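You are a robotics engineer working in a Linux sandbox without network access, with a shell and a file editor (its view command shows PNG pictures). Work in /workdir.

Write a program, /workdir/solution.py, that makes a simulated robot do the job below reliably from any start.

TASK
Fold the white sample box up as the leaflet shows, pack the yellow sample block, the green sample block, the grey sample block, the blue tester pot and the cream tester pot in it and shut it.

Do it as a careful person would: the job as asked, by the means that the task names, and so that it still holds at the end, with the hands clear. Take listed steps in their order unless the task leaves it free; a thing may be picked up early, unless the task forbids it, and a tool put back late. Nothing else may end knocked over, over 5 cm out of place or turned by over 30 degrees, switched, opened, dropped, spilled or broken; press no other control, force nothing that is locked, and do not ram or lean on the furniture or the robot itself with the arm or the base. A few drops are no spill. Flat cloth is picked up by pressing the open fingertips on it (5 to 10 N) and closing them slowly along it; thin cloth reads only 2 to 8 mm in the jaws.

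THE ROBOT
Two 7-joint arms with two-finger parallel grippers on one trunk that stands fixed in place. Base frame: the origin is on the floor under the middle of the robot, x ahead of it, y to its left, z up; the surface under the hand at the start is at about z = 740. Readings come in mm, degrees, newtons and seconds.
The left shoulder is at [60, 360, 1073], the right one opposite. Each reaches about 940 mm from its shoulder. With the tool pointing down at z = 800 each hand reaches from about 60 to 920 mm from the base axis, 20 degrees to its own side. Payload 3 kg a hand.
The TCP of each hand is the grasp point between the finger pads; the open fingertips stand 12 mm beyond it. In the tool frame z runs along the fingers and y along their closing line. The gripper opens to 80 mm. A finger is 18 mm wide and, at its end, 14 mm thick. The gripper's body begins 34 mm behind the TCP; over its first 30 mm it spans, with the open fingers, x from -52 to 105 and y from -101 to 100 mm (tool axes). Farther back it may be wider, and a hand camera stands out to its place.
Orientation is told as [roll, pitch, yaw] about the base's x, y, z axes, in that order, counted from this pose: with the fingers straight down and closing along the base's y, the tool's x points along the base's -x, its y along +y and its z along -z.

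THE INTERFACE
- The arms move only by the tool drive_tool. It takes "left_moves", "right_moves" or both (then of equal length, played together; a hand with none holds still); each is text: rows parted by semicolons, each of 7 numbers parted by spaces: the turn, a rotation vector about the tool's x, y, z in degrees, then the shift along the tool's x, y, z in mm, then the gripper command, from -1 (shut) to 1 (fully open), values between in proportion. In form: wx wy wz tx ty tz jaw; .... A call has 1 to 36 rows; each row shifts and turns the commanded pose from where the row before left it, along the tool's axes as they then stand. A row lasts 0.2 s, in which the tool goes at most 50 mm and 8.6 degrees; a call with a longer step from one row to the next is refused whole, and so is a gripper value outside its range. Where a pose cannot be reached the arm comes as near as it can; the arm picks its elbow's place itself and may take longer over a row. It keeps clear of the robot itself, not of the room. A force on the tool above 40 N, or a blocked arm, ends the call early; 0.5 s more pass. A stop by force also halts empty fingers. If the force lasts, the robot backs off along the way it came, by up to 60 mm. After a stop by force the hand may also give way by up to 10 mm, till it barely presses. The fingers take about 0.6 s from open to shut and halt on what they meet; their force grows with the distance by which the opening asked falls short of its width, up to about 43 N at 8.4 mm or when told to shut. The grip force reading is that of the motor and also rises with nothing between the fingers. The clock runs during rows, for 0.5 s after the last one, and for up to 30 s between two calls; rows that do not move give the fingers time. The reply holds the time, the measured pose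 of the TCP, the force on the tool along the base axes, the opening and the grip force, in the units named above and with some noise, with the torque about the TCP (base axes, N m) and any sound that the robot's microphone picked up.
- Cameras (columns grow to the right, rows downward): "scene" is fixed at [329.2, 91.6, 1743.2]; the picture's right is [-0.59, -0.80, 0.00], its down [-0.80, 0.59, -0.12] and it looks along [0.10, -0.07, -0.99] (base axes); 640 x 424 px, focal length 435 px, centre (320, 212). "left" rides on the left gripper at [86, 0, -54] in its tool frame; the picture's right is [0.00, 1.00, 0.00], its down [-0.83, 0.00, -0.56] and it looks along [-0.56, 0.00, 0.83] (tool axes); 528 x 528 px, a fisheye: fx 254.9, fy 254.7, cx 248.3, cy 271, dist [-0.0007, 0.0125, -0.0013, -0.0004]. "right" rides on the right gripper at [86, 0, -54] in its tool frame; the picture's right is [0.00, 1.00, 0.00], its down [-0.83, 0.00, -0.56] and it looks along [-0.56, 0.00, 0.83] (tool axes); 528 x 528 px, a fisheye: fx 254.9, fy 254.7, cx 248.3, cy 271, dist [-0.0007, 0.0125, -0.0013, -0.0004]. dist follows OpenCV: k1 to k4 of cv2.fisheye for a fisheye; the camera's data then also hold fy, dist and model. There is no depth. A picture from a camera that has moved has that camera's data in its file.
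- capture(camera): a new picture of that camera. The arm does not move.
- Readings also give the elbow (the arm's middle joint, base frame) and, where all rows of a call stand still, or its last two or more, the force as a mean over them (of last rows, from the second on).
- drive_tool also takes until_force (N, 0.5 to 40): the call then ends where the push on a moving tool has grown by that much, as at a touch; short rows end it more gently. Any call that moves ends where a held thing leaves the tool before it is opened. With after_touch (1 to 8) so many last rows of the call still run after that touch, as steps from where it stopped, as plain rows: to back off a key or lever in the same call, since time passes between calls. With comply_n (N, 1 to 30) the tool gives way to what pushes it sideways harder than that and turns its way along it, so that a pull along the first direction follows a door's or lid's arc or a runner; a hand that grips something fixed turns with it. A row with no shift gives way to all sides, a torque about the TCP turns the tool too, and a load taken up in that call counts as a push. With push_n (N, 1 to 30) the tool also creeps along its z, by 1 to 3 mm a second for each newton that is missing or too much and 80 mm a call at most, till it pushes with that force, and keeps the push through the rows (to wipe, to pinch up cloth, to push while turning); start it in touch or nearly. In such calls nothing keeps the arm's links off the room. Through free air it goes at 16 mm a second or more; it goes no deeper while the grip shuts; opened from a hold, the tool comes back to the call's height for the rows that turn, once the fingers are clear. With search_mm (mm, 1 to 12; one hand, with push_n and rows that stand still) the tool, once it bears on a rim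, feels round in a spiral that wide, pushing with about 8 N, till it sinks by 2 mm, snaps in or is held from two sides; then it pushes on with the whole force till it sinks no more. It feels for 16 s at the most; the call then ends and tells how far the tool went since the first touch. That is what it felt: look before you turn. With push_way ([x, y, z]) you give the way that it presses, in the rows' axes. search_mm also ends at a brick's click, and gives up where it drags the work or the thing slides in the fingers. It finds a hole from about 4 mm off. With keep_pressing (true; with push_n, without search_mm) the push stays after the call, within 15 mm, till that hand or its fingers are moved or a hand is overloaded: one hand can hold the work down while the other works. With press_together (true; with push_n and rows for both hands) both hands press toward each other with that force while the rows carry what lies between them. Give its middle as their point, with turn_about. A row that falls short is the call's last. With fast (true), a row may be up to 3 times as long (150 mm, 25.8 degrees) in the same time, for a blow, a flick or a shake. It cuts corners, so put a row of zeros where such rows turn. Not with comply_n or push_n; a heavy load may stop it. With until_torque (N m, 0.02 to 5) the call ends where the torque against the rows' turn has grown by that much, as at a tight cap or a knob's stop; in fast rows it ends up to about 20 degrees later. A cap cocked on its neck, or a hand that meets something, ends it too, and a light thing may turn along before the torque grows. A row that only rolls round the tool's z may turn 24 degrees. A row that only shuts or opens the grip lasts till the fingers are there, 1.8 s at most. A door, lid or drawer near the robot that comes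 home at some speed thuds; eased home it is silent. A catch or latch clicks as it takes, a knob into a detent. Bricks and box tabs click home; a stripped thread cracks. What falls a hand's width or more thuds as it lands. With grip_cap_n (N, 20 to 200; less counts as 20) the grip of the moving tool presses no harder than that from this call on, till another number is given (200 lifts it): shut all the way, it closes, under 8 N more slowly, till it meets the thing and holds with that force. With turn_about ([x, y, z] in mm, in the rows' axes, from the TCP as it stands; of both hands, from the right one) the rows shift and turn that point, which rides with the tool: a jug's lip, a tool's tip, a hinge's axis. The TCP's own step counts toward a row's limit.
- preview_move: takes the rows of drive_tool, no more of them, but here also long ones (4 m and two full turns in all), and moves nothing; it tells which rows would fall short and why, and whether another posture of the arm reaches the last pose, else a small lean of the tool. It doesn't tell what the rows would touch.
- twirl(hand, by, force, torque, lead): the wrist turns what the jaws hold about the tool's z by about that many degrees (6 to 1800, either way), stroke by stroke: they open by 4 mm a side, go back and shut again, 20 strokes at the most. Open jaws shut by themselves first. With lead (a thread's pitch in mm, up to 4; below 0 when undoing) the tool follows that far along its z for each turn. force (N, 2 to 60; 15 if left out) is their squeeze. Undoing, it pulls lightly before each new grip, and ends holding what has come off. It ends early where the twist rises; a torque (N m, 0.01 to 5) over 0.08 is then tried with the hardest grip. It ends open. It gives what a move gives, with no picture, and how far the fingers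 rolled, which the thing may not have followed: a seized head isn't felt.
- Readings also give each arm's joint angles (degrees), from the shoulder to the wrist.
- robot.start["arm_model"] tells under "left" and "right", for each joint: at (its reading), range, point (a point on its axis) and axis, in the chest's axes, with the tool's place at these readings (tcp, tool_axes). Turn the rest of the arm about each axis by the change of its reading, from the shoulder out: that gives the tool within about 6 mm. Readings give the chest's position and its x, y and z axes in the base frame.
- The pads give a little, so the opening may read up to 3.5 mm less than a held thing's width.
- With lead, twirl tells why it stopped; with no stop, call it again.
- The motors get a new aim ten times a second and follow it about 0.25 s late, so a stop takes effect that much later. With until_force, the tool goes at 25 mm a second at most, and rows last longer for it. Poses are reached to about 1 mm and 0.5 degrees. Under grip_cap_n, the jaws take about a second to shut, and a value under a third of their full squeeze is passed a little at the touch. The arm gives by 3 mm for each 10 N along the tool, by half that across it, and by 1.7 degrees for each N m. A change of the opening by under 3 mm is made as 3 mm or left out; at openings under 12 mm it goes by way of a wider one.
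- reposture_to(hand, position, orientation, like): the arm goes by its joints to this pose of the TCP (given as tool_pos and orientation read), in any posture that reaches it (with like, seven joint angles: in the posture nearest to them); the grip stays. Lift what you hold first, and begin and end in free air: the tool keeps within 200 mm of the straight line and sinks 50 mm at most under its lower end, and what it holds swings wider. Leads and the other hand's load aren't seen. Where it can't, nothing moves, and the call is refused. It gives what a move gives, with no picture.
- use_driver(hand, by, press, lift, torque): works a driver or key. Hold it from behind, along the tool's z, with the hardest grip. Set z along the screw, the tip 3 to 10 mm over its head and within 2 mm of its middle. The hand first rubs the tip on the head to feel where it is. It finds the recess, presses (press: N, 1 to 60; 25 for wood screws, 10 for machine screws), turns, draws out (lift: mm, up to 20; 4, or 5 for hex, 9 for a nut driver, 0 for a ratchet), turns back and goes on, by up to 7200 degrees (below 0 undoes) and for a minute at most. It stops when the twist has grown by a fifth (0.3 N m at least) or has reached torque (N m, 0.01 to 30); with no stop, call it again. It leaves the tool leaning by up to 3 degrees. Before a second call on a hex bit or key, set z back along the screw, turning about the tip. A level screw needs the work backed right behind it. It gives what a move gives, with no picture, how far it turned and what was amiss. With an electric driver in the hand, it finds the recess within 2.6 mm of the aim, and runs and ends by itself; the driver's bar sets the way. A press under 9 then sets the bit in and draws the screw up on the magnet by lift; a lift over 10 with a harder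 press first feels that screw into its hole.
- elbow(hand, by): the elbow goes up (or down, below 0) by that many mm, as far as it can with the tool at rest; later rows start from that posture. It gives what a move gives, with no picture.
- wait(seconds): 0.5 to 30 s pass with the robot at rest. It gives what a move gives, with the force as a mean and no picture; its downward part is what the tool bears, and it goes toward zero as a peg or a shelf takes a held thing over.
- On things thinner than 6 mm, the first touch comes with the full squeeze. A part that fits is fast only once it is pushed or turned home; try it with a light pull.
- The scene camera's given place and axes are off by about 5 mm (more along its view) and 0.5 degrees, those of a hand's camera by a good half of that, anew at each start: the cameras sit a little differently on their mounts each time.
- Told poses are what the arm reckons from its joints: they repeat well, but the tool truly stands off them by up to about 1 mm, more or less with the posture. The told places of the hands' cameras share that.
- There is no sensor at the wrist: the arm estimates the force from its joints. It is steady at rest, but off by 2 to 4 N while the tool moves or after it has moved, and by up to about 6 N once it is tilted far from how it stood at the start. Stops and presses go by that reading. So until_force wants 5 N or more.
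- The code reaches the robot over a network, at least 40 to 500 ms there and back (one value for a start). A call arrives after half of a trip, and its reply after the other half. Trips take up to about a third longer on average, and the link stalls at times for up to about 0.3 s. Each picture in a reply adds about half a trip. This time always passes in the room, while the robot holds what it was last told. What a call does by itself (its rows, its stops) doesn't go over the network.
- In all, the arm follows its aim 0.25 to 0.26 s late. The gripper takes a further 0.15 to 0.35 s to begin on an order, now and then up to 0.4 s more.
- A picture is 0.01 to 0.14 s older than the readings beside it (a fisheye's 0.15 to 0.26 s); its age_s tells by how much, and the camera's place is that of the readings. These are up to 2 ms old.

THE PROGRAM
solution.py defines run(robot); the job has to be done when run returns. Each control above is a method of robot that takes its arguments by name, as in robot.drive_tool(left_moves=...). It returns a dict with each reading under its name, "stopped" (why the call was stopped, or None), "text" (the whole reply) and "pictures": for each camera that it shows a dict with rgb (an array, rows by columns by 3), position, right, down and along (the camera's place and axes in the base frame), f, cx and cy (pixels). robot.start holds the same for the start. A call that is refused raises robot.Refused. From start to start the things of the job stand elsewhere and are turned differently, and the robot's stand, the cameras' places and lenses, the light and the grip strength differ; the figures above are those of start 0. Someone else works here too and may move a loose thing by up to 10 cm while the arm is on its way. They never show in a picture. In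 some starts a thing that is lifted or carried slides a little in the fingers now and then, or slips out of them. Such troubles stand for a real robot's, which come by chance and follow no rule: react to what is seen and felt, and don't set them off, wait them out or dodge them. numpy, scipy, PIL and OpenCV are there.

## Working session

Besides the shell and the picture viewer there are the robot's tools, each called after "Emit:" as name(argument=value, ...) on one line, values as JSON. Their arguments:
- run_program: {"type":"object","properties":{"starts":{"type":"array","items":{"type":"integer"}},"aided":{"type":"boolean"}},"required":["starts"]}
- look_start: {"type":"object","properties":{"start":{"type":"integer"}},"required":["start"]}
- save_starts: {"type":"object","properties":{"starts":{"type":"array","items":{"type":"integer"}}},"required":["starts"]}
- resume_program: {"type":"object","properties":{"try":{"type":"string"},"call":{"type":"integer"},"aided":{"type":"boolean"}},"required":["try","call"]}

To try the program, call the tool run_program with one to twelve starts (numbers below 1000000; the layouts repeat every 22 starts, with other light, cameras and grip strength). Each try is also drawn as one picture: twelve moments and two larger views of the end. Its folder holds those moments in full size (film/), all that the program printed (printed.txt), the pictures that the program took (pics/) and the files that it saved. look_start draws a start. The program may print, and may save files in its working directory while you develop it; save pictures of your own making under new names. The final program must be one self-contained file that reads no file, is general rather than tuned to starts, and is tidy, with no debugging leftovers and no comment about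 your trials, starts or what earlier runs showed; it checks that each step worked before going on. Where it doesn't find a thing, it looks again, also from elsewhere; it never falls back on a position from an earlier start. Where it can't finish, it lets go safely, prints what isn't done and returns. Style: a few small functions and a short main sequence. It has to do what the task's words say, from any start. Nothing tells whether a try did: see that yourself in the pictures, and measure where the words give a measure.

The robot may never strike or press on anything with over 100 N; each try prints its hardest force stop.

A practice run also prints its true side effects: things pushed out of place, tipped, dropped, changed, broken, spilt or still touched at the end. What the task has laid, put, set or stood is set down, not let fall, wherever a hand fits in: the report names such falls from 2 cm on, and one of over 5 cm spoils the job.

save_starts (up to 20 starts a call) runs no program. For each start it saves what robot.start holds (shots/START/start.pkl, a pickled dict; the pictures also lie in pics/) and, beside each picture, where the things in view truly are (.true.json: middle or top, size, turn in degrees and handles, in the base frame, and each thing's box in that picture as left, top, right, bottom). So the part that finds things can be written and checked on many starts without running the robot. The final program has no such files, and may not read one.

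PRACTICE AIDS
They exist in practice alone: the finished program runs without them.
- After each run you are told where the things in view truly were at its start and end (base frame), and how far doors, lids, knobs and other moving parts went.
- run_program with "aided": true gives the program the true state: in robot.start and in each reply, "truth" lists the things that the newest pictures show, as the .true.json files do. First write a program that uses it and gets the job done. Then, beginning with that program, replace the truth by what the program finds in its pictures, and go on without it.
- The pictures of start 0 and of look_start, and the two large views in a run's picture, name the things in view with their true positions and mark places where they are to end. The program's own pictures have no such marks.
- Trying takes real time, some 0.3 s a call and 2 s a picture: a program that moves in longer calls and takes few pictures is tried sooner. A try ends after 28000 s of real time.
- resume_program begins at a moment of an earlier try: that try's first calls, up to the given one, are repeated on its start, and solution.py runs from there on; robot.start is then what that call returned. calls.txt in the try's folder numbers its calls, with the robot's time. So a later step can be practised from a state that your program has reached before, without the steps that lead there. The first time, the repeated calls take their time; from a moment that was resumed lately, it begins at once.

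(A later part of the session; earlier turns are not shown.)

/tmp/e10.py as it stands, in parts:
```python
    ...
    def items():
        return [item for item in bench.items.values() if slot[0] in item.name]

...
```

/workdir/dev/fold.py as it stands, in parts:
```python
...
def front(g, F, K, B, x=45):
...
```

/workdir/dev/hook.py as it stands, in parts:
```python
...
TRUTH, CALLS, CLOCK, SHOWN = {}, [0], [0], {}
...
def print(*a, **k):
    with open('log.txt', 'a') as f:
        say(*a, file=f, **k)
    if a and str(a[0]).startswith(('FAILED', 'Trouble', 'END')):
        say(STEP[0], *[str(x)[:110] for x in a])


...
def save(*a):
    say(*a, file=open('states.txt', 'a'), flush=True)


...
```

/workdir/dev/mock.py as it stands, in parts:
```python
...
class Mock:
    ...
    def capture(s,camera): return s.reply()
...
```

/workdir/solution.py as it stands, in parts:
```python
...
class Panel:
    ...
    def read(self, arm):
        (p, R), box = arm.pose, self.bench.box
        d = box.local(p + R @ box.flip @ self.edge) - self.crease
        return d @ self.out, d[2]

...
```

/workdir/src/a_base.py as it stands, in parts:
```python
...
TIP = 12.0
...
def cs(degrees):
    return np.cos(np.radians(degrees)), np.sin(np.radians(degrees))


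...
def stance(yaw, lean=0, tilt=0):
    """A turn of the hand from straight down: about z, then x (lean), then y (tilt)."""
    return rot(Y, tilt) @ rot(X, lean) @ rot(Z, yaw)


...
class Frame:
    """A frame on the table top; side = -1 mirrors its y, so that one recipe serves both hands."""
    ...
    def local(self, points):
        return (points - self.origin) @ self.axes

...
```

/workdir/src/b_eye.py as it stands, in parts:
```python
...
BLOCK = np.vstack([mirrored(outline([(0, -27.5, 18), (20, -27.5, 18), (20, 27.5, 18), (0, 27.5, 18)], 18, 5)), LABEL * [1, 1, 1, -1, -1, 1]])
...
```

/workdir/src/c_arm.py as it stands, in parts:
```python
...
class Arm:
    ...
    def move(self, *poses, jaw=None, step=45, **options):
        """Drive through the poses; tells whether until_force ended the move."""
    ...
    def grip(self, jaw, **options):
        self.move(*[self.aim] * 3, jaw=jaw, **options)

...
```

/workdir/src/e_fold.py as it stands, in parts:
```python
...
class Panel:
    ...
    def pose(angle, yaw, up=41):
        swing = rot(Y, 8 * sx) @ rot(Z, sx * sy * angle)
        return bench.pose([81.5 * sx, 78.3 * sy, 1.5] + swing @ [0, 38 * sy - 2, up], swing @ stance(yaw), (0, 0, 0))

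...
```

Emit:
run_program(starts=[10,20,21,18], aided=true)

```text
start 10: the program ran to its end; ended at 917 s after 473 calls; force stops 1, the hardest at 40 N; side effects: none; picture: runs/084_start10/film.png
truly, at the start (base frame, mm): white sample box middle [376.0, -17.0, 741.0], turned -155.0 degrees; yellow sample block middle [672.0, 229.0, 749.0], turned 124.0 degrees; white sample box inside top [377.0, -18.0, 743.0], turned -155.0 degrees; green sample block middle [604.0, 63.0, 749.0], turned -100.0 degrees; grey sample block middle [632.0, -96.0, 749.0], turned 26.0 degrees; blue tester pot middle [638.0, -170.0, 749.0], turned -174.0 degrees; cream tester pot middle [632.0, -273.0, 749.0], turned -63.0 degrees; white sample box lid flap middle [502.0, -290.0, 741.0], turned to 0.0 degrees (shut 90.0, open 0.0); white sample box lid middle [462.0, -203.0, 741.0], turned to 0.0 degrees (shut 90.0, open 0.0); white sample box left lid wing middle [549.0, -166.0, 741.0], turned to 0.0 degrees (shut 90.0, open 0.0); white sample box right lid wing middle [377.0, -246.0, 741.0], turned to 0.0 degrees (shut 90.0, open 0.0); white sample box back wall middle [420.0, -112.0, 741.0], turned to -0.0 degrees (shut 90.0, open 0.0); white sample box left back ear middle [515.0, -68.0, 741.0], turned to 0.0 degrees (shut 90.0, open 0.0); white sample box right back ear middle [324.0, -156.0, 741.0], turned to 0.0 degrees (shut 90.0, open 0.0); sprayer pump barrel middle [804.0, 393.0, 815.0], turned -60.0 degrees; white sample box left front ear middle [427.0, 125.0, 741.0], turned to -0.0 degrees (shut 90.0, open 0.0)
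truly, at the end (base frame, mm): white sample box middle [444.0, 31.0, 742.0], turned -179.0 degrees; yellow sample block middle [672.0, 229.0, 749.0], turned 124.0 degrees; white sample box inside top [444.0, 29.0, 743.0], turned -179.0 degrees; green sample block middle [663.0, 66.0, 749.0], turned -3.0 degrees; grey sample block middle [632.0, -96.0, 749.0], turned 26.0 degrees; blue tester pot middle [638.0, -170.0, 749.0], turned -174.0 degrees; cream tester pot middle [632.0, -273.0, 749.0], turned -63.0 degrees; sprayer pump barrel middle [804.0, 393.0, 815.0], turned -60.0 degrees; utility room door lever middle [866.0, -591.0, 1021.0], turned to -0.0 degrees (shut 0.0, open 40.0); white sample box left lid wing middle [543.0, -175.0, 742.0], turned to 0.1 degrees (shut 90.0, open 0.0); white sample box lid flap middle [450.0, -269.0, 742.0], turned to 0.0 degrees (shut 90.0, open 0.0); white sample box wall top middle [442.0, 110.0, 789.0], turned to 88.7 degrees (shut 90.0, open 0.0); leaflet middle [803.0, -85.0, 873.0], turned -93.0 degrees; orange scrap tray middle [540.0, 480.0, 752.0], turned -90.0 degrees; white sample box lid middle [448.0, -174.0, 742.0], turned to -0.0 degrees (shut 90.0, open 0.0); white sample box front wall middle [442.0, 113.0, 765.0], turned to 89.4 degrees (shut 90.0, open 0.0)
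truly, parts that move: white sample box lid flap turns from 90 (shut) to 0 (open) degrees: 0 at the start, 0 to 0 on the way, 0 at the end; white sample box lid turns from 90 (shut) to 0 (open) degrees: 0 at the start, 0 to 1.2 on the way, -0 at the end; white sample box left lid wing turns from 90 (shut) to 0 (open) degrees: 0 at the start, 0 to 0.1 on the way, 0.1 at the end; white sample box right lid wing turns from 90 (shut) to 0 (open) degrees: 0 at the start, 0 to 0.1 on the way, 0.1 at the end; white sample box back wall turns from 90 (shut) to 0 (open) degrees: -0 at the start, -1.6 to 0.2 on the way, 0 at the end; white sample box left back ear turns from 90 (shut) to 0 (open) degrees: 0 at the start, -13.9 to 145.2 on the way, 86.5 at the end; white sample box right back ear turns from 90 (shut) to 0 (open) degrees: 0 at the start, -25.4 to 145.6 on the way, 86.7 at the end; white sample box left front ear turns from 90 (shut) to 0 (open) degrees: -0 at the start, -13.9 to 146.1 on the way, 89.6 at the end
1 Trouble: the right arm was held up
6 Trouble: the right arm has no room
7 END 473 rbe=85 rfe=85 rs=82 lfe=90 ls=82 lbe=84 fw=89 wt=89

start 20: the program ran to its end; ended at 1504 s after 775 calls; force stops 9, the hardest at 50 N; side effects: sample box right back ear is still touched; sample box left back ear is still touched; picture: runs/084_start20/film.png
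truly, at the start (base frame, mm): white sample box middle [744.0, 167.0, 742.0], turned -10.0 degrees; yellow sample block middle [533.0, 152.0, 749.0], turned 63.0 degrees; white sample box inside top [744.0, 168.0, 743.0], turned -10.0 degrees; green sample block middle [572.0, 378.0, 749.0], turned 165.0 degrees; grey sample block middle [531.0, -108.0, 749.0], turned 29.0 degrees; blue tester pot middle [504.0, 32.0, 749.0], turned 66.0 degrees; cream tester pot middle [535.0, 237.0, 749.0], turned -178.0 degrees; leaflet middle [351.0, 144.0, 873.0], turned 93.0 degrees; white sample box left back ear middle [658.0, 288.0, 742.0], turned to -0.0 degrees (shut 90.0, open 0.0); sprayer pump barrel middle [346.0, -343.0, 815.0], turned 120.0 degrees; white sample box left side middle [640.0, 184.0, 742.0], turned to -0.0 degrees (shut 90.0, open 0.0); white sample box left front ear middle [622.0, 78.0, 742.0], turned to 0.0 degrees (shut 90.0, open 0.0); white sample box left lid wing middle [685.0, 388.0, 741.0], turned to 0.0 degrees (shut 90.0, open 0.0); white sample box inner wall middle [717.0, 10.0, 742.0], turned to 0.0 degrees (shut 90.0, open 0.0); white sample box wall top middle [721.0, 36.0, 742.0], turned to 0.0 degrees (shut 90.0, open 0.0); white sample box front wall middle [726.0, 63.0, 742.0], turned to 0.0 degrees (shut 90.0, open 0.0)
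truly, at the end (base frame, mm): white sample box middle [669.0, -9.0, 741.0], turned 1.0 degrees; yellow sample block middle [485.0, 408.0, 749.0], turned -178.0 degrees; white sample box inside top [669.0, -8.0, 743.0], turned 1.0 degrees; green sample block middle [572.0, 378.0, 749.0], turned 165.0 degrees; grey sample block middle [588.0, -324.0, 749.0], turned -88.0 degrees; blue tester pot middle [513.0, -275.0, 749.0], turned 176.0 degrees; cream tester pot middle [536.0, 327.0, 749.0], turned -84.0 degrees; white sample box left back ear middle [614.0, 68.0, 764.0], turned to 91.3 degrees (shut 90.0, open 0.0); white sample box back wall middle [668.0, 96.0, 742.0], turned to 0.0 degrees (shut 90.0, open 0.0); white sample box right back ear middle [724.0, 70.0, 765.0], turned to 89.1 degrees (shut 90.0, open 0.0); white sample box right front ear middle [722.0, -89.0, 765.0], turned to 86.8 degrees (shut 90.0, open 0.0); white sample box inner wall middle [670.0, -120.0, 779.0], turned to 63.7 degrees (shut 90.0, open 0.0); white sample box left side middle [589.0, -10.0, 765.0], turned to 92.0 degrees (shut 90.0, open 0.0); white sample box right side middle [751.0, -8.0, 765.0], turned to 90.1 degrees (shut 90.0, open 0.0); white sample box wall top middle [671.0, -136.0, 760.0], turned to 55.3 degrees (shut 90.0, open 0.0); white sample box front wall middle [670.0, -113.0, 749.0], turned to 19.1 degrees (shut 90.0, open 0.0)
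truly, parts that move: white sample box left back ear turns from 90 (shut) to 0 (open) degrees: -0 at the start, -26.1 to 146.2 on the way, 91.3 at the end; white sample box left side turns from 90 (shut) to 0 (open) degrees: -0 at the start, -0 to 145.4 on the way, 92 at the end; white sample box left front ear turns from 90 (shut) to 0 (open) degrees: 0 at the start, -26.1 to 146.4 on the way, 88.7 at the end; white sample box left lid wing turns from 90 (shut) to 0 (open) degrees: 0 at the start, 0 to 0.1 on the way, 0.1 at the end; white sample box inner wall turns from 90 (shut) to 0 (open) degrees: 0 at the start, -1.3 to 110.7 on the way, 63.7 at the end; white sample box wall top turns from 90 (shut) to 0 (open) degrees: 0 at the start, -0.3 to 97.7 on the way, 55.3 at the end; white sample box front wall turns from 90 (shut) to 0 (open) degrees: 0 at the start, -0.9 to 90.5 on the way, 19.1 at the end; white sample box back wall turns from 90 (shut) to 0 (open) degrees: -0.1 at the start, -1.1 to 1.7 on the way, 0 at the end
7 Trouble: the tabs did not click home
7 Trouble: the tabs did not click home
7 Trouble: the tabs did not click home
7 Trouble: the tabs did not click home
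7 Trouble: the tabs did not click home
7 FAILED AssertionError() []
7 END 775 lfe=86 lbe=91 ls=92 rfe=87 rs=90 rbe=89 fw=19 wt=55 iw=64

start 21: the program ran to its end; ended at 1591 s after 746 calls; force stops 7, the hardest at 62 N; side effects: sample box right back ear is still touched; sample box left back ear is still touched; picture: runs/084_start21/film.png
truly, at the start (base frame, mm): white sample box middle [441.0, -51.0, 741.0], turned 159.0 degrees; yellow sample block middle [570.0, 179.0, 749.0], turned -111.0 degrees; white sample box inside top [440.0, -52.0, 743.0], turned 159.0 degrees; green sample block middle [633.0, 22.0, 751.0], turned 135.0 degrees; grey sample block middle [620.0, -140.0, 749.0], turned -78.0 degrees; blue tester pot middle [590.0, -207.0, 749.0], turned -85.0 degrees; cream tester pot middle [626.0, 102.0, 749.0], turned 24.0 degrees; white sample box left lid wing middle [455.0, -279.0, 741.0], turned to 0.0 degrees (shut 90.0, open 0.0); sprayer pump barrel middle [854.0, 343.0, 815.0], turned -60.0 degrees; white sample box left back ear middle [501.0, -186.0, 741.0], turned to 0.0 degrees (shut 90.0, open 0.0); orange scrap tray middle [590.0, 430.0, 752.0], turned -90.0 degrees; white sample box inner wall middle [498.0, 97.0, 741.0], turned to -0.0 degrees (shut 90.0, open 0.0); white sample box lid middle [367.0, -242.0, 741.0], turned to -0.0 degrees (shut 90.0, open 0.0); white sample box wall top middle [488.0, 72.0, 741.0], turned to -0.0 degrees (shut 90.0, open 0.0); white sample box left front ear middle [577.0, 12.0, 741.0], turned to -0.0 degrees (shut 90.0, open 0.0); white sample box lid flap middle [333.0, -332.0, 741.0], turned to 0.0 degrees (shut 90.0, open 0.0)
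truly, at the end (base frame, mm): white sample box middle [504.0, 9.0, 741.0], turned -170.0 degrees; yellow sample block middle [557.0, 279.0, 749.0], turned -82.0 degrees; white sample box inside top [505.0, 7.0, 743.0], turned -170.0 degrees; green sample block middle [647.0, 242.0, 749.0], turned -172.0 degrees; grey sample block middle [700.0, -125.0, 749.0], turned 9.0 degrees; cream tester pot middle [662.0, 148.0, 749.0], turned 20.0 degrees; white sample box back wall middle [522.0, -95.0, 742.0], turned to 0.3 degrees (shut 90.0, open 0.0); white sample box right back ear middle [464.0, -78.0, 764.0], turned to 88.4 degrees (shut 90.0, open 0.0); white sample box left back ear middle [571.0, -60.0, 764.0], turned to 87.6 degrees (shut 90.0, open 0.0); white sample box left front ear middle [542.0, 95.0, 764.0], turned to 89.5 degrees (shut 90.0, open 0.0); white sample box inner wall middle [486.0, 120.0, 782.0], turned to 49.8 degrees (shut 90.0, open 0.0); white sample box right side middle [425.0, -4.0, 765.0], turned to 92.0 degrees (shut 90.0, open 0.0); white sample box left side middle [584.0, 22.0, 765.0], turned to 92.0 degrees (shut 90.0, open 0.0); white sample box wall top middle [483.0, 134.0, 760.0], turned to 59.4 degrees (shut 90.0, open 0.0); white sample box front wall middle [487.0, 111.0, 749.0], turned to 19.2 degrees (shut 90.0, open 0.0); white sample box lid middle [538.0, -194.0, 742.0], turned to -0.3 degrees (shut 90.0, open 0.0)
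truly, parts that move: white sample box left lid wing turns from 90 (shut) to 0 (open) degrees: 0 at the start, 0 to 0.1 on the way, 0.1 at the end; white sample box left back ear turns from 90 (shut) to 0 (open) degrees: 0 at the start, -13.9 to 145.5 on the way, 87.6 at the end; white sample box inner wall turns from 90 (shut) to 0 (open) degrees: -0 at the start, -1.1 to 111 on the way, 49.8 at the end; white sample box lid turns from 90 (shut) to 0 (open) degrees: -0 at the start, -0.3 to 1.4 on the way, -0.3 at the end; white sample box wall top turns from 90 (shut) to 0 (open) degrees: -0 at the start, -0.3 to 105.1 on the way, 59.4 at the end; white sample box left front ear turns from 90 (shut) to 0 (open) degrees: -0 at the start, -14 to 146.5 on the way, 89.5 at the end; white sample box lid flap turns from 90 (shut) to 0 (open) degrees: 0 at the start, 0 to 0.4 on the way, 0.4 at the end; white sample box front wall turns from 90 (shut) to 0 (open) degrees: -0 at the start, -1.3 to 90.1 on the way, 19.2 at the end
7 Trouble: the tabs did not click home
7 Trouble: the right arm was held up
7 Trouble: the tabs did not click home
7 Trouble: the left arm was held up
7 Trouble: the tabs did not click home
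7 FAILED AssertionError() []
7 END 746 rs=92 rbe=88 rfe=87 lfe=90 ls=92 lbe=88 iw=50 wt=59 fw=19

start 18: the program ran to its end; ended at 1121 s after 571 calls; force stops 2, the hardest at 48 N; side effects: sample box left dust is still touched; picture: runs/084_start18/film.png
truly, at the start (base frame, mm): white sample box middle [427.0, -85.0, 741.0], turned -159.0 degrees; yellow sample block middle [581.0, 208.0, 749.0], turned -148.0 degrees; white sample box inside top [428.0, -86.0, 743.0], turned -159.0 degrees; green sample block middle [618.0, 45.0, 749.0], turned 162.0 degrees; grey sample block middle [636.0, -85.0, 749.0], turned -49.0 degrees; blue tester pot middle [648.0, -169.0, 749.0], turned -79.0 degrees; cream tester pot middle [660.0, -244.0, 749.0], turned -25.0 degrees; white sample box lid middle [499.0, -277.0, 741.0], turned to 0.0 degrees (shut 90.0, open 0.0); white sample box right lid wing middle [411.0, -313.0, 741.0], turned to 0.0 degrees (shut 90.0, open 0.0); white sample box left front ear middle [488.0, 53.0, 741.0], turned to -0.0 degrees (shut 90.0, open 0.0); white sample box back wall middle [464.0, -183.0, 741.0], turned to -0.0 degrees (shut 90.0, open 0.0); white sample box right back ear middle [366.0, -220.0, 741.0], turned to 0.0 degrees (shut 90.0, open 0.0); white sample box lid flap middle [533.0, -366.0, 741.0], turned to 0.0 degrees (shut 90.0, open 0.0); white sample box left lid wing middle [589.0, -246.0, 741.0], turned to 0.0 degrees (shut 90.0, open 0.0); white sample box left back ear middle [562.0, -146.0, 741.0], turned to 0.0 degrees (shut 90.0, open 0.0); white sample box inner wall middle [371.0, 64.0, 741.0], turned to 0.0 degrees (shut 90.0, open 0.0)
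truly, at the end (base frame, mm): white sample box middle [480.0, -12.0, 750.0], turned -164.0 degrees; yellow sample block middle [581.0, 208.0, 749.0], turned -148.0 degrees; white sample box inside top [480.0, -13.0, 751.0], turned -164.0 degrees; green sample block middle [670.0, 95.0, 749.0], turned -174.0 degrees; grey sample block middle [647.0, -108.0, 749.0], turned -171.0 degrees; blue tester pot middle [648.0, -169.0, 750.0], turned -79.0 degrees; cream tester pot middle [660.0, -244.0, 750.0], turned -25.0 degrees; white sample box left lid wing middle [628.0, -186.0, 760.0], turned to -0.9 degrees (shut 90.0, open 0.0); white sample box lid flap middle [562.0, -301.0, 753.0], turned to 0.0 degrees (shut 90.0, open 0.0); white sample box lid middle [536.0, -209.0, 752.0], turned to -0.2 degrees (shut 90.0, open 0.0); leaflet middle [845.0, -164.0, 873.0], turned -84.0 degrees; white sample box left back ear middle [557.0, -75.0, 783.0], turned to 81.5 degrees (shut 90.0, open 0.0); white sample box back wall middle [509.0, -113.0, 751.0], turned to -0.0 degrees (shut 90.0, open 0.0); white sample box right lid wing middle [446.0, -238.0, 744.0], turned to 0.1 degrees (shut 90.0, open 0.0); white sample box right back ear middle [446.0, -104.0, 771.0], turned to 86.1 degrees (shut 90.0, open 0.0); white sample box left side middle [560.0, 11.0, 781.0], turned to 80.7 degrees (shut 90.0, open 0.0)
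truly, parts that move: white sample box lid turns from 90 (shut) to 0 (open) degrees: 0 at the start, -0.2 to 1.6 on the way, -0.2 at the end; white sample box right lid wing turns from 90 (shut) to 0 (open) degrees: 0 at the start, 0 to 0.1 on the way, 0.1 at the end; white sample box left front ear turns from 90 (shut) to 0 (open) degrees: -0 at the start, -12.1 to 145.9 on the way, 54.4 at the end; white sample box back wall turns from 90 (shut) to 0 (open) degrees: -0 at the start, -2.2 to 8.4 on the way, -0 at the end; white sample box right back ear turns from 90 (shut) to 0 (open) degrees: 0 at the start, -25.4 to 145.6 on the way, 86.1 at the end; white sample box lid flap turns from 90 (shut) to 0 (open) degrees: 0 at the start, 0 to 0 on the way, 0 at the end; white sample box left lid wing turns from 90 (shut) to 0 (open) degrees: 0 at the start, -0.9 to 1.9 on the way, -0.9 at the end; white sample box left back ear turns from 90 (shut) to 0 (open) degrees: 0 at the start, -12.1 to 146.1 on the way, 81.5 at the end
7 Trouble: the tabs did not click home
7 Trouble: the tabs did not click home
7 Trouble: the cream tester pot is not where it was
7 Trouble: the fingers came down on the cream tester pot
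7 Trouble: the fingers came down on the cream tester pot
7 FAILED AssertionError() []
7 END 571 rbe=86 rfe=84 rs=92 lfe=54 ls=81 lbe=82 wt=70 fw=90 iw=105 llw=-1 tilt=5
```

```bash
cd /workdir; for s in 10 20 21 18; do echo "-- $s"; n=$(grep -m1 "find_slots" runs/084_start$s/replies.txt | cut -d' ' -f1); awk -v a=$((n-1)) -v b=$((n+14)) '$1>=a && $1<=b' runs/084_start$s/replies.txt | sed 's/find_slots:11//; s/stopped in row/S/; s/ (.*hand): the force on the tool/ /; s/ (.*hand): the held/ held/' | cut -c1-98; done
```

```text
-- 10
448 roll_front:1105 F(50.1 -66.9 13.8) w30.6 f[0 0 6] B(1.8 77.5 45.7) w66.8 f[1 -2 23] 
449 11 F(48.0 -73.6 14.5) w25.7 f[-2 8 0] B(2.1 77.4 45.6) w68.2 f[1 -2 24] 
450 12 F(49.0 -78.0 16.5) w9.2 f[-3 -2 5] B(1.9 77.4 45.5) w67.3 f[2 -2 24] 
451 14 F(48.8 -78.1 16.6) w14.2 f[0 0 1] B(1.9 77.4 45.5) w67.5 f[1 -2 24] 
452 17 F(50.5 -78.0 6.2) w14.2 f[-1 -2 0] B(1.8 77.5 45.5) w67.5 f[1 -2 24] S 8  changed by as muc
453 17 F(49.4 -79.4 6.3) w14.6 f[0 2 -1] B(1.8 77.4 45.5) w67.6 f[1 -2 24] S 7  changed by as much
454 17 F(49.5 -79.6 6.2) w14.6 f[-2 1 0] B(1.8 77.3 45.5) w67.6 f[1 -2 24] S 7  changed by as much
455 17 F(49.8 -80.1 6.1) w14.8 f[-2 2 0] B(1.8 77.2 45.5) w67.6 f[2 -3 24] S 7  changed by as much
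456 17 F(49.4 -80.6 6.2) w14.6 f[1 2 0] B(1.8 77.1 45.5) w67.7 f[2 -3 24] S 7  changed by as much 
457 17 F(49.5 -80.8 6.1) w14.7 f[-2 3 2] B(1.8 77.2 45.5) w67.7 f[2 -3 24] S 7  changed by as much
458 17 F(49.3 -82.3 4.7) w14.6 f[0 2 3] B(1.8 77.2 45.5) w67.7 f[2 -2 24] S 7  changed by as much 
459 fold_front:1129 F(49.6 -81.2 3.9) w14.3 f[-3 0 20] B(1.8 77.3 45.5) w67.9 f[3 -2 23] 
460 fold_front:1132 F(49.6 -80.9 3.8) w30.3 f[-3 -2 20] B(1.8 77.3 45.5) w67.9 f[3 -2 23] 
461 settle:298 F(49.6 -80.9 3.8) w30.3 f[-3 -2 20] B(1.8 77.4 45.5) w67.9 f[2 -2 23] 
462 rise:349 F(49.0 -83.1 110.4) w30.3 f[0 -1 -1] B(1.7 77.4 45.4) w67.9 f[2 -1 24] 
463 settle:298 F(49.1 -83.1 110.0) w30.3 f[0 0 -1] B(1.7 77.4 45.4) w67.9 f[2 -2 24] 
-- 20
451 roll_front:1105 F(49.2 -68.3 11.5) w30.7 f[-2 2 2] B(2.5 78.7 45.2) w65.0 f[-1 0 24] 
452 11 F(47.8 -74.8 13.3) w25.2 f[0 8 -2] B(3.0 78.1 45.6) w65.3 f[0 -1 23] 
453 12 F(49.6 -80.7 13.7) w9.1 f[-3 -5 2] B(3.1 78.1 45.4) w65.3 f[-1 1 24] 
454 14 F(49.1 -79.4 14.0) w14.6 f[-1 2 0] B(3.1 78.1 45.1) w65.0 f[0 1 24] 
455 17 F(50.0 -78.4 6.1) w14.8 f[1 1 2] B(3.1 78.0 45.1) w65.0 f[0 1 24] S 9  changed by as much a
456 17 F(49.2 -79.4 6.2) w15.1 f[-2 0 3] B(3.2 77.9 45.1) w65.3 f[1 1 24] S 8  changed by as much 
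457 17 F(49.0 -79.7 6.1) w15.1 f[-2 1 2] B(3.2 77.9 45.1) w65.3 f[1 1 24] S 8  changed by as much 
458 17 F(48.8 -80.1 6.1) w15.1 f[-2 1 2] B(3.2 77.9 45.1) w65.3 f[1 1 24] S 8  changed by as much 
459 17 F(48.6 -80.9 5.9) w14.8 f[-2 2 2] B(3.2 77.6 44.9) w65.5 f[1 1 24] S 8  changed by as much 
460 17 F(48.4 -81.4 5.9) w14.8 f[-2 2 2] B(3.2 77.6 44.9) w65.5 f[1 0 24] S 8  changed by as much 
461 17 F(48.7 -81.8 6.2) w14.8 f[-2 2 2] B(3.3 77.6 44.9) w65.5 f[2 1 24] S 8  changed by as much 
462 17 F(48.6 -82.5 5.9) w14.8 f[-2 2 2] B(3.4 77.6 44.9) w65.8 f[2 1 24] S 8  changed by as much 
463 17 F(47.9 -83.2 5.9) w14.8 f[0 2 1] B(3.4 77.6 44.9) w66.0 f[2 1 24] S 8  changed by as much a
464 17 F(48.1 -83.6 5.9) w14.8 f[0 2 2] B(3.4 77.5 44.9) w66.0 f[2 0 23] S 8  changed by as much a
465 fold_front:1131 F(48.1 -83.6 5.9) w14.8 f[-1 2 3] B(3.4 77.5 44.9) w66.3 f[0 0 24] 
466 11 F(50.2 -78.8 14.6) w24.2 f[-3 0 1] B(3.4 78.6 44.7) w66.3 f[0 1 24] 
-- 21
454 roll_front:1105 F(49.8 -66.5 14.5) w29.7 f[1 5 2] B(1.5 77.4 44.3) w65.5 f[1 2 23] 
455 11 F(48.0 -74.3 14.4) w24.6 f[-2 11 -2] B(1.6 77.0 44.4) w66.1 f[1 -1 22] 
456 12 F(49.1 -78.8 15.6) w9.0 f[-2 -2 4] B(1.8 76.9 44.3) w66.1 f[1 1 24] 
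457 14 F(48.6 -78.4 15.6) w14.3 f[1 4 -2] B(1.8 77.0 44.2) w65.8 f[0 1 24] 
458 17 F(49.5 -77.4 5.8) w14.6 f[1 6 -2] B(1.8 77.0 44.2) w65.8 f[1 1 24] S 9  changed by as much 
459 17 F(48.4 -78.6 6.0) w14.3 f[2 3 -1] B(2.0 76.3 44.2) w65.8 f[1 0 24] S 7  changed by as much 
460 17 F(48.8 -79.0 6.1) w14.6 f[2 4 -1] B(2.0 76.4 44.2) w65.8 f[1 0 23] S 7  changed by as much 
461 17 F(49.6 -80.0 5.8) w14.3 f[0 3 -1] B(2.0 76.3 44.2) w65.8 f[1 0 24] S 7  changed by as much 
462 17 F(49.6 -80.4 5.9) w14.6 f[0 5 -1] B(2.0 76.4 44.2) w65.8 f[1 1 24] S 7  changed by as much 
463 17 F(49.4 -82.3 6.0) w14.3 f[1 3 -1] B(2.1 76.4 44.2) w66.1 f[1 0 23] S 7  changed by as much 
464 17 F(49.3 -82.7 6.0) w14.6 f[0 5 0] B(2.0 76.5 44.2) w66.1 f[1 0 23] S 7  changed by as much a
465 17 F(49.4 -83.4 6.0) w14.8 f[-4 7 10] B(2.0 76.4 44.2) w66.1 f[2 0 23] 
466 17 F(49.3 -83.6 6.1) w14.3 f[0 4 0] B(2.0 76.5 44.2) w66.1 f[1 0 23] S 9  changed by as much a
467 17 F(49.4 -83.9 6.2) w14.6 f[-1 5 -1] B(2.0 76.5 44.2) w66.1 f[1 0 23] S 7  changed by as much
468 fold_front:1131 F(49.6 -84.1 6.2) w14.8 f[-3 7 0] B(2.0 76.5 44.2) w66.1 f[1 0 23] 
469 11 F(50.4 -80.2 14.1) w23.8 f[0 0 0] B(1.9 76.8 44.2) w66.1 f[0 2 24] 
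-- 18
370 roll_front:1105 F(50.4 -66.4 15.1) w29.8 f[0 0 4] B(1.5 78.6 44.5) w66.3 f[2 -1 23] 
371 11 F(47.6 -73.6 15.9) w25.4 f[-3 7 0] B(2.2 78.3 44.8) w66.6 f[1 -1 23] 
372 12 F(47.8 -75.8 16.4) w16.5 f[-5 -2 5] B(2.5 78.3 44.8) w66.6 f[2 -2 23] 
373 14 F(47.6 -75.3 16.2) w21.4 f[0 0 2] B(2.5 78.6 44.7) w66.4 f[2 -2 24] 
374 17 F(49.9 -75.1 5.0) w21.4 f[-2 0 2] B(2.5 78.7 44.7) w66.6 f[2 -1 24] S 9  changed by as much
375 17 F(49.2 -76.5 4.9) w22.1 f[-4 3 11] B(2.5 78.6 44.7) w66.6 f[2 -1 23] 
376 17 F(49.1 -77.3 5.0) w22.2 f[-4 4 11] B(2.5 78.5 44.7) w66.7 f[1 -1 24] 
377 17 F(48.6 -78.1 4.9) w22.1 f[-4 4 10] B(2.6 78.5 44.6) w66.7 f[2 -1 25] 
378 17 F(49.1 -78.4 5.0) w22.1 f[-3 6 9] B(2.7 78.6 44.6) w66.6 f[2 -2 23] 
379 17 F(49.1 -79.4 5.3) w22.2 f[-5 5 10] B(2.8 78.9 44.7) w66.8 f[3 -1 23] 
380 17 F(49.2 -80.4 5.1) w22.1 f[-5 4 11] B(2.9 78.9 44.7) w67.0 f[2 -1 24] 
381 17 F(48.8 -81.2 5.2) w22.1 f[-5 3 10] B(3.0 78.9 44.7) w67.1 f[2 -2 23] 
382 17 F(49.2 -81.6 5.2) w22.1 f[-4 4 11] B(3.0 79.0 44.7) w67.2 f[2 -1 23] 
383 17 F(49.1 -82.6 5.2) w22.1 f[-4 4 11] B(3.0 79.0 44.7) w67.3 f[2 -2 23] 
384 fold_front:1131 F(49.2 -82.6 5.2) w22.1 f[-4 4 11] B(3.0 79.1 44.7) w67.5 f[1 -2 23] 
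385 11 F(50.3 -80.3 14.1) w25.4 f[-1 0 0] B(3.2 80.0 44.8) w67.5 f[1 1 24] 
```

```bash
cd /workdir && ls runs/082_start10/pics | grep png | tr '\n' ' '; python3 - <<'EOF'
from PIL import Image
import glob
f=sorted(glob.glob('/workdir/runs/082_start10/pics/*right.png'))
g=sorted(glob.glob('/workdir/runs/082_start10/pics/*left.png'))
ims=[Image.open(f[1]).crop((110,20,390,230)).resize((700,525),Image.LANCZOS),Image.open(g[1]).crop((90,120,410,360)).resize((700,525),Image.LANCZOS)]
o=Image.new('RGB',(1400,525))
for i,m in enumerate(ims): o.paste(m,(700*i,0))
o.save('/tmp/a.png')
EOF
```

```text
542_scene.png 544_left.png 545_right.png 547_scene.png 549_left.png 550_right.png 553_scene.png 555_left.png 556_right.png 558_scene.png 560_left.png 561_right.png 
```

View /tmp/a.png

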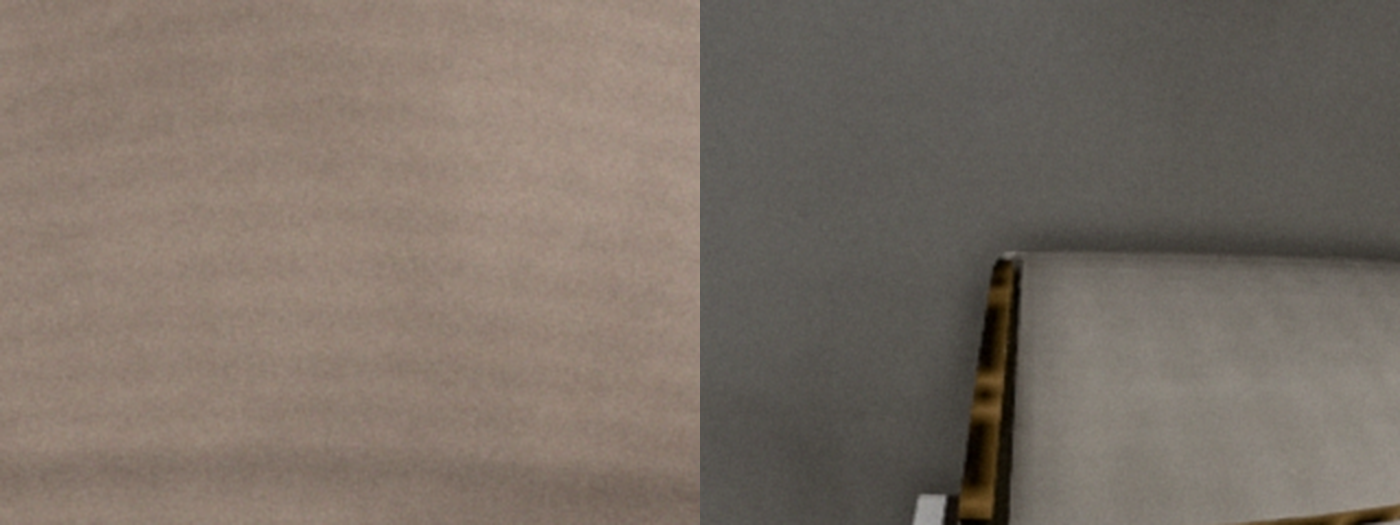

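```bash
cd /workdir && python3 - <<'EOF'
from PIL import Image
d='/workdir/runs/082_start10/pics/'
o=Image.new('RGB',(1056,528))
o.paste(Image.open(d+'550_right.png'),(0,0)); o.paste(Image.open(d+'549_left.png'),(528,0))
o.save('/tmp/a.png')
EOF
```

```text
(no output)
```

View /tmp/a.png

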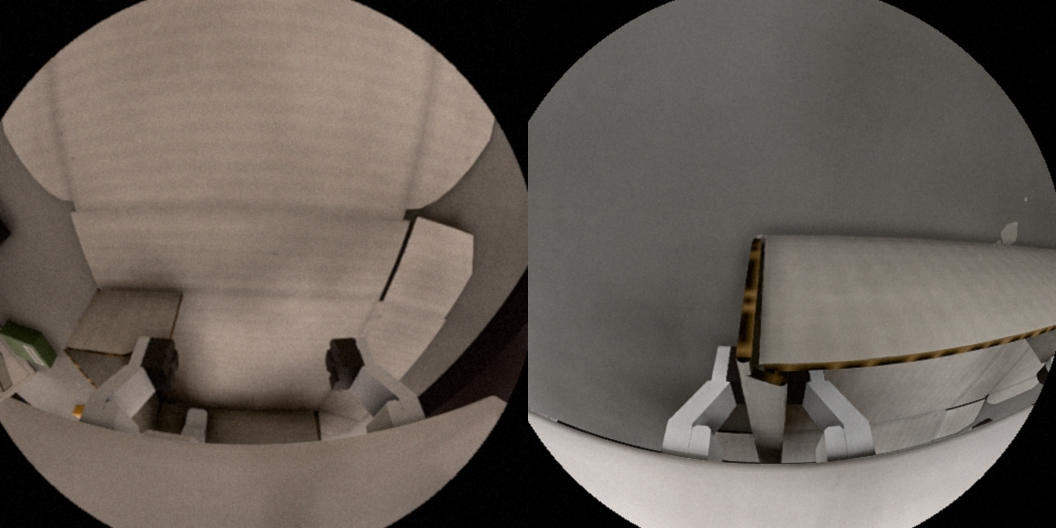

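```bash
cd /workdir && python3 - <<'EOF'
from PIL import Image,ImageOps
d='/workdir/runs/082_start10/pics/'
o=Image.new('RGB',(1200,480))
o.paste(ImageOps.autocontrast(Image.open(d+'550_right.png').crop((140,380,340,450))).resize((700,245),Image.BICUBIC),(0,0))
o.paste(ImageOps.autocontrast(Image.open(d+'556_right.png').crop((140,380,340,450))).resize((700,235),Image.BICUBIC),(0,245))
o.paste(ImageOps.autocontrast(Image.open(d+'549_left.png').crop((180,330,305,450))).resize((500,480),Image.BICUBIC),(700,0))
o.save('/tmp/a.png')
EOF
```

```text
(no output)
```

View /tmp/a.png

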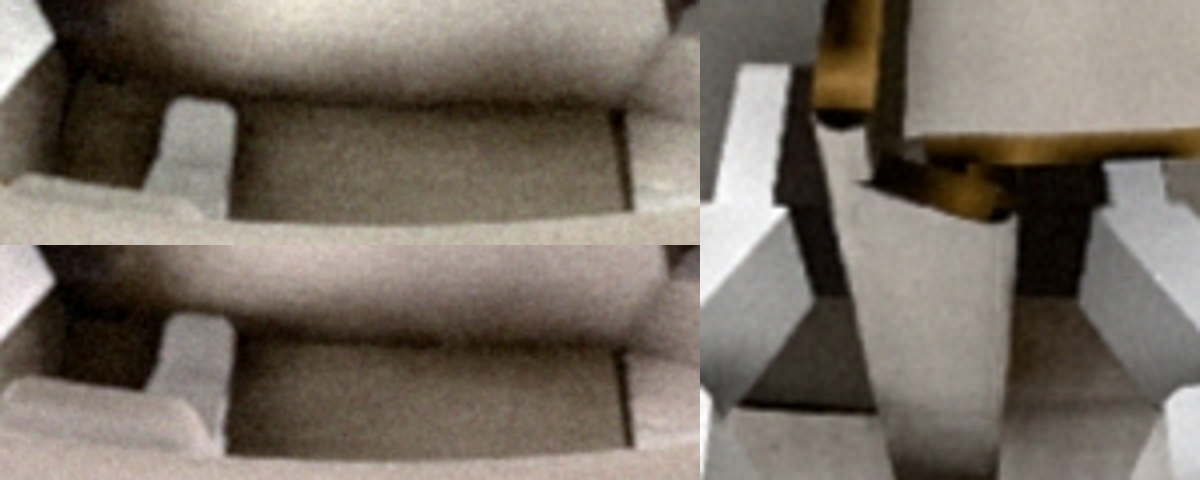

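```bash
cd /workdir && cat > dev/t_front.py <<'EOF'


def pk(b, tag):
    t0 = CALLS[0]
    for c in ('scene', b.front.name, b.back.name):
        b.robot.capture(camera=c)
    h = {''.join(w[0] for w in n[17:].split()): t.get('now', 0) for n, t in TRUTH.items() if n.startswith('white sample box ') and t['at'] > t0}
    s = ' '.join('%s=%.1f' % (k, h[k]) for k in ('fw', 'wt', 'iw', 'ls', 'rs', 'lfe', 'rfe') if k in h)
    if all(k in h for k in ('fw', 'wt', 'iw')):
        a = np.cumsum([h['fw'], h['wt'], h['iw']])
        s += ' tab(%.1f %.1f)' % (-81.5 - cs(a)[0] @ [47.3, 6.6, 47.1], 1.5 + cs(a)[1] @ [47.3, 6.6, 47.1])
    arm = b.front
    print(tag, np.round(b.box.local(arm.pose[0] + arm.pose[1][:, 2] * TIP), 1)[1:], 'w', arm.width, s, 'clicks', b.clicks)


def begin(b):
    b.box = Frame(*BOX, b.box.side)
    b.front.jaw, b.back.jaw, b.clicks = 30, 67, 0
    return b.front, lambda y, z: b.pose((50, y, z), stance(180))
EOF
grep -A1 "== 7" runs/084_start21/log.txt | cut -c1-80; grep -A1 "== 7" runs/084_start20/log.txt | cut -c1-80
cat > /tmp/t1.py <<'EOF'


def test(b):
    arm, at = begin(b)
    pk(b, 'start')
    arm.move(*[at(-78.2, 14.5)] * 4, jaw=0, grip_cap_n=200)
    pk(b, 'squeezed')
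    arm.grip(14)
    pk(b, 'loose')
    for y in (-79, -81, -83, -85):
        arm.move(at(y, 8), at(y, 8), at(y, 8))
        arm.move(at(y, 2), step=2)
        pk(b, 'landed %.1f' % y)
        if b.clicks:
            break
EOF
./mk 84:21 7 7
```

```text
== 7 fold the front wall t=915 cpu=130
    call 418 box [474.1  32.    5.9] 4:0.12 4:0.66 104:0.12 104:0.66 8:0.76 120:
== 7 fold the front wall t=828 cpu=123
    call 415 box [637.4  -6.2   3.2] 4:0.12 4:0.89 104:0.12 104:0.89 8:0.80 120:
resume 084_start21 call 404
```

```bash
cd /workdir && cat > dev/mkt <<'EOF'
#!/bin/bash
# dev/mkt RUN:START "(x,y,yaw)" testfile
cd /workdir; ./mk $1 7 7 >/dev/null; cat dev/t_front.py $3 >> solution.py; echo "BOX = $2" >> solution.py
EOF
chmod +x dev/mkt; dev/mkt 84:21 "(474.1,32.0,5.9)" /tmp/t1.py; python3 -c "import ast;ast.parse(open('/workdir/solution.py').read())"; sed -n 452,456p runs/084_start21/calls.txt | cut -c1-120
```

```text
452 1013.9 s drive_tool
453 1015.2 s drive_tool
454 1016.9 s drive_tool
455 1018.6 s drive_tool
456 1020.2 s drive_tool
```

Emit:
resume_program(try="084_start21", call=454, aided=true)

```text
start 21: the program ran to its end; ended at 1041 s after 31 calls; force stops 0; side effects: sample box inner is still touched; sample box right back ear is still touched; sample box left back ear is still touched; sample box roll is still touched; picture: runs/085_start21/film.png
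truly, at the start (base frame, mm): white sample box middle [441.0, -51.0, 741.0], turned 159.0 degrees; yellow sample block middle [570.0, 179.0, 749.0], turned -111.0 degrees; white sample box inside top [440.0, -52.0, 743.0], turned 159.0 degrees; green sample block middle [633.0, 22.0, 751.0], turned 135.0 degrees; grey sample block middle [620.0, -140.0, 749.0], turned -78.0 degrees; blue tester pot middle [590.0, -207.0, 749.0], turned -85.0 degrees; cream tester pot middle [626.0, 102.0, 749.0], turned 24.0 degrees; white sample box left lid wing middle [455.0, -279.0, 741.0], turned to 0.0 degrees (shut 90.0, open 0.0); sprayer pump barrel middle [854.0, 343.0, 815.0], turned -60.0 degrees; white sample box left back ear middle [501.0, -186.0, 741.0], turned to 0.0 degrees (shut 90.0, open 0.0); orange scrap tray middle [590.0, 430.0, 752.0], turned -90.0 degrees; white sample box inner wall middle [498.0, 97.0, 741.0], turned to -0.0 degrees (shut 90.0, open 0.0); white sample box lid middle [367.0, -242.0, 741.0], turned to -0.0 degrees (shut 90.0, open 0.0); white sample box wall top middle [488.0, 72.0, 741.0], turned to -0.0 degrees (shut 90.0, open 0.0); white sample box left front ear middle [577.0, 12.0, 741.0], turned to -0.0 degrees (shut 90.0, open 0.0); white sample box lid flap middle [333.0, -332.0, 741.0], turned to 0.0 degrees (shut 90.0, open 0.0)
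truly, at the end (base frame, mm): white sample box middle [473.0, 33.0, 741.0], turned -174.0 degrees; yellow sample block middle [557.0, 279.0, 749.0], turned -82.0 degrees; white sample box inside top [473.0, 31.0, 743.0], turned -174.0 degrees; green sample block middle [647.0, 242.0, 749.0], turned -172.0 degrees; grey sample block middle [700.0, -125.0, 749.0], turned 9.0 degrees; cream tester pot middle [662.0, 148.0, 749.0], turned 20.0 degrees; white sample box left front ear middle [515.0, 117.0, 764.0], turned to 89.6 degrees (shut 90.0, open 0.0); white sample box front wall middle [464.0, 114.0, 765.0], turned to 89.9 degrees (shut 90.0, open 0.0); white sample box inner wall middle [464.0, 108.0, 768.0], turned to 109.5 degrees (shut 90.0, open 0.0); white sample box wall top middle [464.0, 111.0, 790.0], turned to 70.6 degrees (shut 90.0, open 0.0); white sample box left back ear middle [535.0, -39.0, 764.0], turned to 89.6 degrees (shut 90.0, open 0.0); white sample box back wall middle [484.0, -72.0, 742.0], turned to 0.0 degrees (shut 90.0, open 0.0); white sample box right back ear middle [427.0, -51.0, 764.0], turned to 88.6 degrees (shut 90.0, open 0.0); white sample box left side middle [553.0, 42.0, 765.0], turned to 91.9 degrees (shut 90.0, open 0.0); white sample box right front ear middle [413.0, 105.0, 764.0], turned to 89.6 degrees (shut 90.0, open 0.0); white sample box right side middle [392.0, 24.0, 765.0], turned to 91.8 degrees (shut 90.0, open 0.0)
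truly, parts that move: white sample box left lid wing turns from 90 (shut) to 0 (open) degrees: 0 at the start, 0 to 0.1 on the way, 0.1 at the end; white sample box left back ear turns from 90 (shut) to 0 (open) degrees: 0 at the start, -13.9 to 145.5 on the way, 89.6 at the end; white sample box inner wall turns from 90 (shut) to 0 (open) degrees: -0 at the start, -1.1 to 109.5 on the way, 109.5 at the end; white sample box lid turns from 90 (shut) to 0 (open) degrees: -0 at the start, -0.1 to 1.4 on the way, -0.1 at the end; white sample box wall top turns from 90 (shut) to 0 (open) degrees: -0 at the start, -0.3 to 97.6 on the way, 70.6 at the end; white sample box left front ear turns from 90 (shut) to 0 (open) degrees: -0 at the start, -14 to 146.5 on the way, 89.6 at the end; white sample box lid flap turns from 90 (shut) to 0 (open) degrees: 0 at the start, 0 to 0 on the way, 0 at the end; white sample box front wall turns from 90 (shut) to 0 (open) degrees: -0 at the start, -1.3 to 90.1 on the way, 89.9 at the end
```

```bash
cd /workdir && cat runs/085_start21/log.txt | cut -c1-200
```

```text
start [-66.6  14.5] w 29.7 fw=88.5 wt=97.6 iw=53.5 ls=91.7 rs=90.0 lfe=89.6 rfe=89.5 tab(-52.3 7.5) clicks 0
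squeezed [-79.1  14.3] w 9.2 fw=89.9 wt=70.9 iw=109.2 ls=91.9 rs=91.8 lfe=89.6 rfe=89.6 tab(-75.3 3.9) clicks 0
loose [-79.2  14.5] w 14.3 fw=89.7 wt=70.9 iw=107.7 ls=91.9 rs=91.9 lfe=89.6 rfe=89.6 tab(-74.1 3.9) clicks 0
landed -79.0 [-80.3   5.6] w 14.3 fw=89.6 wt=71.9 iw=106.8 ls=91.9 rs=91.9 lfe=89.6 rfe=89.6 tab(-74.2 3.8) clicks 0
landed -81.0 [-81.    5.6] w 14.3 fw=89.8 wt=71.2 iw=107.5 ls=91.9 rs=91.8 lfe=89.6 rfe=89.6 tab(-74.2 3.9) clicks 0
landed -83.0 [-82.3   5.6] w 14.6 fw=89.9 wt=70.8 iw=109.0 ls=91.9 rs=91.8 lfe=89.6 rfe=89.6 tab(-75.1 3.9) clicks 0
landed -85.0 [-83.    5.8] w 14.8 fw=89.9 wt=70.6 iw=109.5 ls=91.9 rs=91.8 lfe=89.6 rfe=89.6 tab(-75.4 3.9) clicks 0
```

```bash
cd /workdir
cat > /tmp/t1.py <<'EOF'


def test(b):
    arm, at = begin(b)
    arm.move(at(-68.4, 4), step=3)
    pk(b, 'low')
    for k in range(3):
        arm.move(*[at(-78.2, 3.5)] * 4, jaw=0, grip_cap_n=200)
        pk(b, 'squeezed')
        arm.move(at(-78.2, 0), step=2)
        arm.grip(arm.width + 5)
        pk(b, 'loose')
        if b.clicks:
            break
EOF
dev/mkt 84:21 "(474.1,32.0,5.9)" /tmp/t1.py
```

```text
(no output)
```

Emit:
resume_program(try="084_start21", call=454, aided=true)

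```text
start 21: the program ran to its end; ended at 1035 s after 22 calls; force stops 0; side effects: sample box right back ear is still touched; sample box left back ear is still touched; picture: runs/086_start21/film.png
truly, at the start (base frame, mm): white sample box middle [441.0, -51.0, 741.0], turned 159.0 degrees; yellow sample block middle [570.0, 179.0, 749.0], turned -111.0 degrees; white sample box inside top [440.0, -52.0, 743.0], turned 159.0 degrees; green sample block middle [633.0, 22.0, 751.0], turned 135.0 degrees; grey sample block middle [620.0, -140.0, 749.0], turned -78.0 degrees; blue tester pot middle [590.0, -207.0, 749.0], turned -85.0 degrees; cream tester pot middle [626.0, 102.0, 749.0], turned 24.0 degrees; white sample box left lid wing middle [455.0, -279.0, 741.0], turned to 0.0 degrees (shut 90.0, open 0.0); sprayer pump barrel middle [854.0, 343.0, 815.0], turned -60.0 degrees; white sample box left back ear middle [501.0, -186.0, 741.0], turned to 0.0 degrees (shut 90.0, open 0.0); orange scrap tray middle [590.0, 430.0, 752.0], turned -90.0 degrees; white sample box inner wall middle [498.0, 97.0, 741.0], turned to -0.0 degrees (shut 90.0, open 0.0); white sample box lid middle [367.0, -242.0, 741.0], turned to -0.0 degrees (shut 90.0, open 0.0); white sample box wall top middle [488.0, 72.0, 741.0], turned to -0.0 degrees (shut 90.0, open 0.0); white sample box left front ear middle [577.0, 12.0, 741.0], turned to -0.0 degrees (shut 90.0, open 0.0); white sample box lid flap middle [333.0, -332.0, 741.0], turned to 0.0 degrees (shut 90.0, open 0.0)
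truly, at the end (base frame, mm): white sample box middle [473.0, 33.0, 741.0], turned -174.0 degrees; yellow sample block middle [557.0, 279.0, 749.0], turned -82.0 degrees; white sample box inside top [473.0, 31.0, 743.0], turned -174.0 degrees; green sample block middle [647.0, 242.0, 749.0], turned -172.0 degrees; grey sample block middle [700.0, -125.0, 749.0], turned 9.0 degrees; cream tester pot middle [662.0, 148.0, 749.0], turned 20.0 degrees; white sample box front wall middle [464.0, 114.0, 765.0], turned to 89.5 degrees (shut 90.0, open 0.0); white sample box inner wall middle [465.0, 107.0, 766.0], turned to 97.7 degrees (shut 90.0, open 0.0); white sample box wall top middle [464.0, 111.0, 789.0], turned to 81.3 degrees (shut 90.0, open 0.0); white sample box back wall middle [485.0, -72.0, 741.0], turned to 0.0 degrees (shut 90.0, open 0.0); white sample box left back ear middle [536.0, -40.0, 764.0], turned to 87.5 degrees (shut 90.0, open 0.0); white sample box right back ear middle [428.0, -52.0, 764.0], turned to 88.6 degrees (shut 90.0, open 0.0); white sample box left side middle [553.0, 42.0, 765.0], turned to 91.7 degrees (shut 90.0, open 0.0); white sample box right front ear middle [413.0, 105.0, 764.0], turned to 89.6 degrees (shut 90.0, open 0.0); white sample box right side middle [393.0, 24.0, 765.0], turned to 91.6 degrees (shut 90.0, open 0.0); white sample box lid middle [496.0, -171.0, 742.0], turned to -0.0 degrees (shut 90.0, open 0.0)
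truly, parts that move: white sample box left lid wing turns from 90 (shut) to 0 (open) degrees: 0 at the start, 0 to 0.1 on the way, 0.1 at the end; white sample box left back ear turns from 90 (shut) to 0 (open) degrees: 0 at the start, 0 to 96 on the way, 87.5 at the end; white sample box inner wall turns from 90 (shut) to 0 (open) degrees: -0 at the start, -0 to 109 on the way, 97.7 at the end; white sample box lid turns from 90 (shut) to 0 (open) degrees: -0 at the start, -0 to -0 on the way, -0 at the end; white sample box wall top turns from 90 (shut) to 0 (open) degrees: -0 at the start, -0 to 97.6 on the way, 81.3 at the end; white sample box left front ear turns from 90 (shut) to 0 (open) degrees: -0 at the start, -0 to 89.7 on the way, 89.6 at the end; white sample box lid flap turns from 90 (shut) to 0 (open) degrees: 0 at the start, 0 to 0 on the way, 0 at the end; white sample box front wall turns from 90 (shut) to 0 (open) degrees: 88.5 at the start, 88.5 to 90.3 on the way, 89.5 at the end
```

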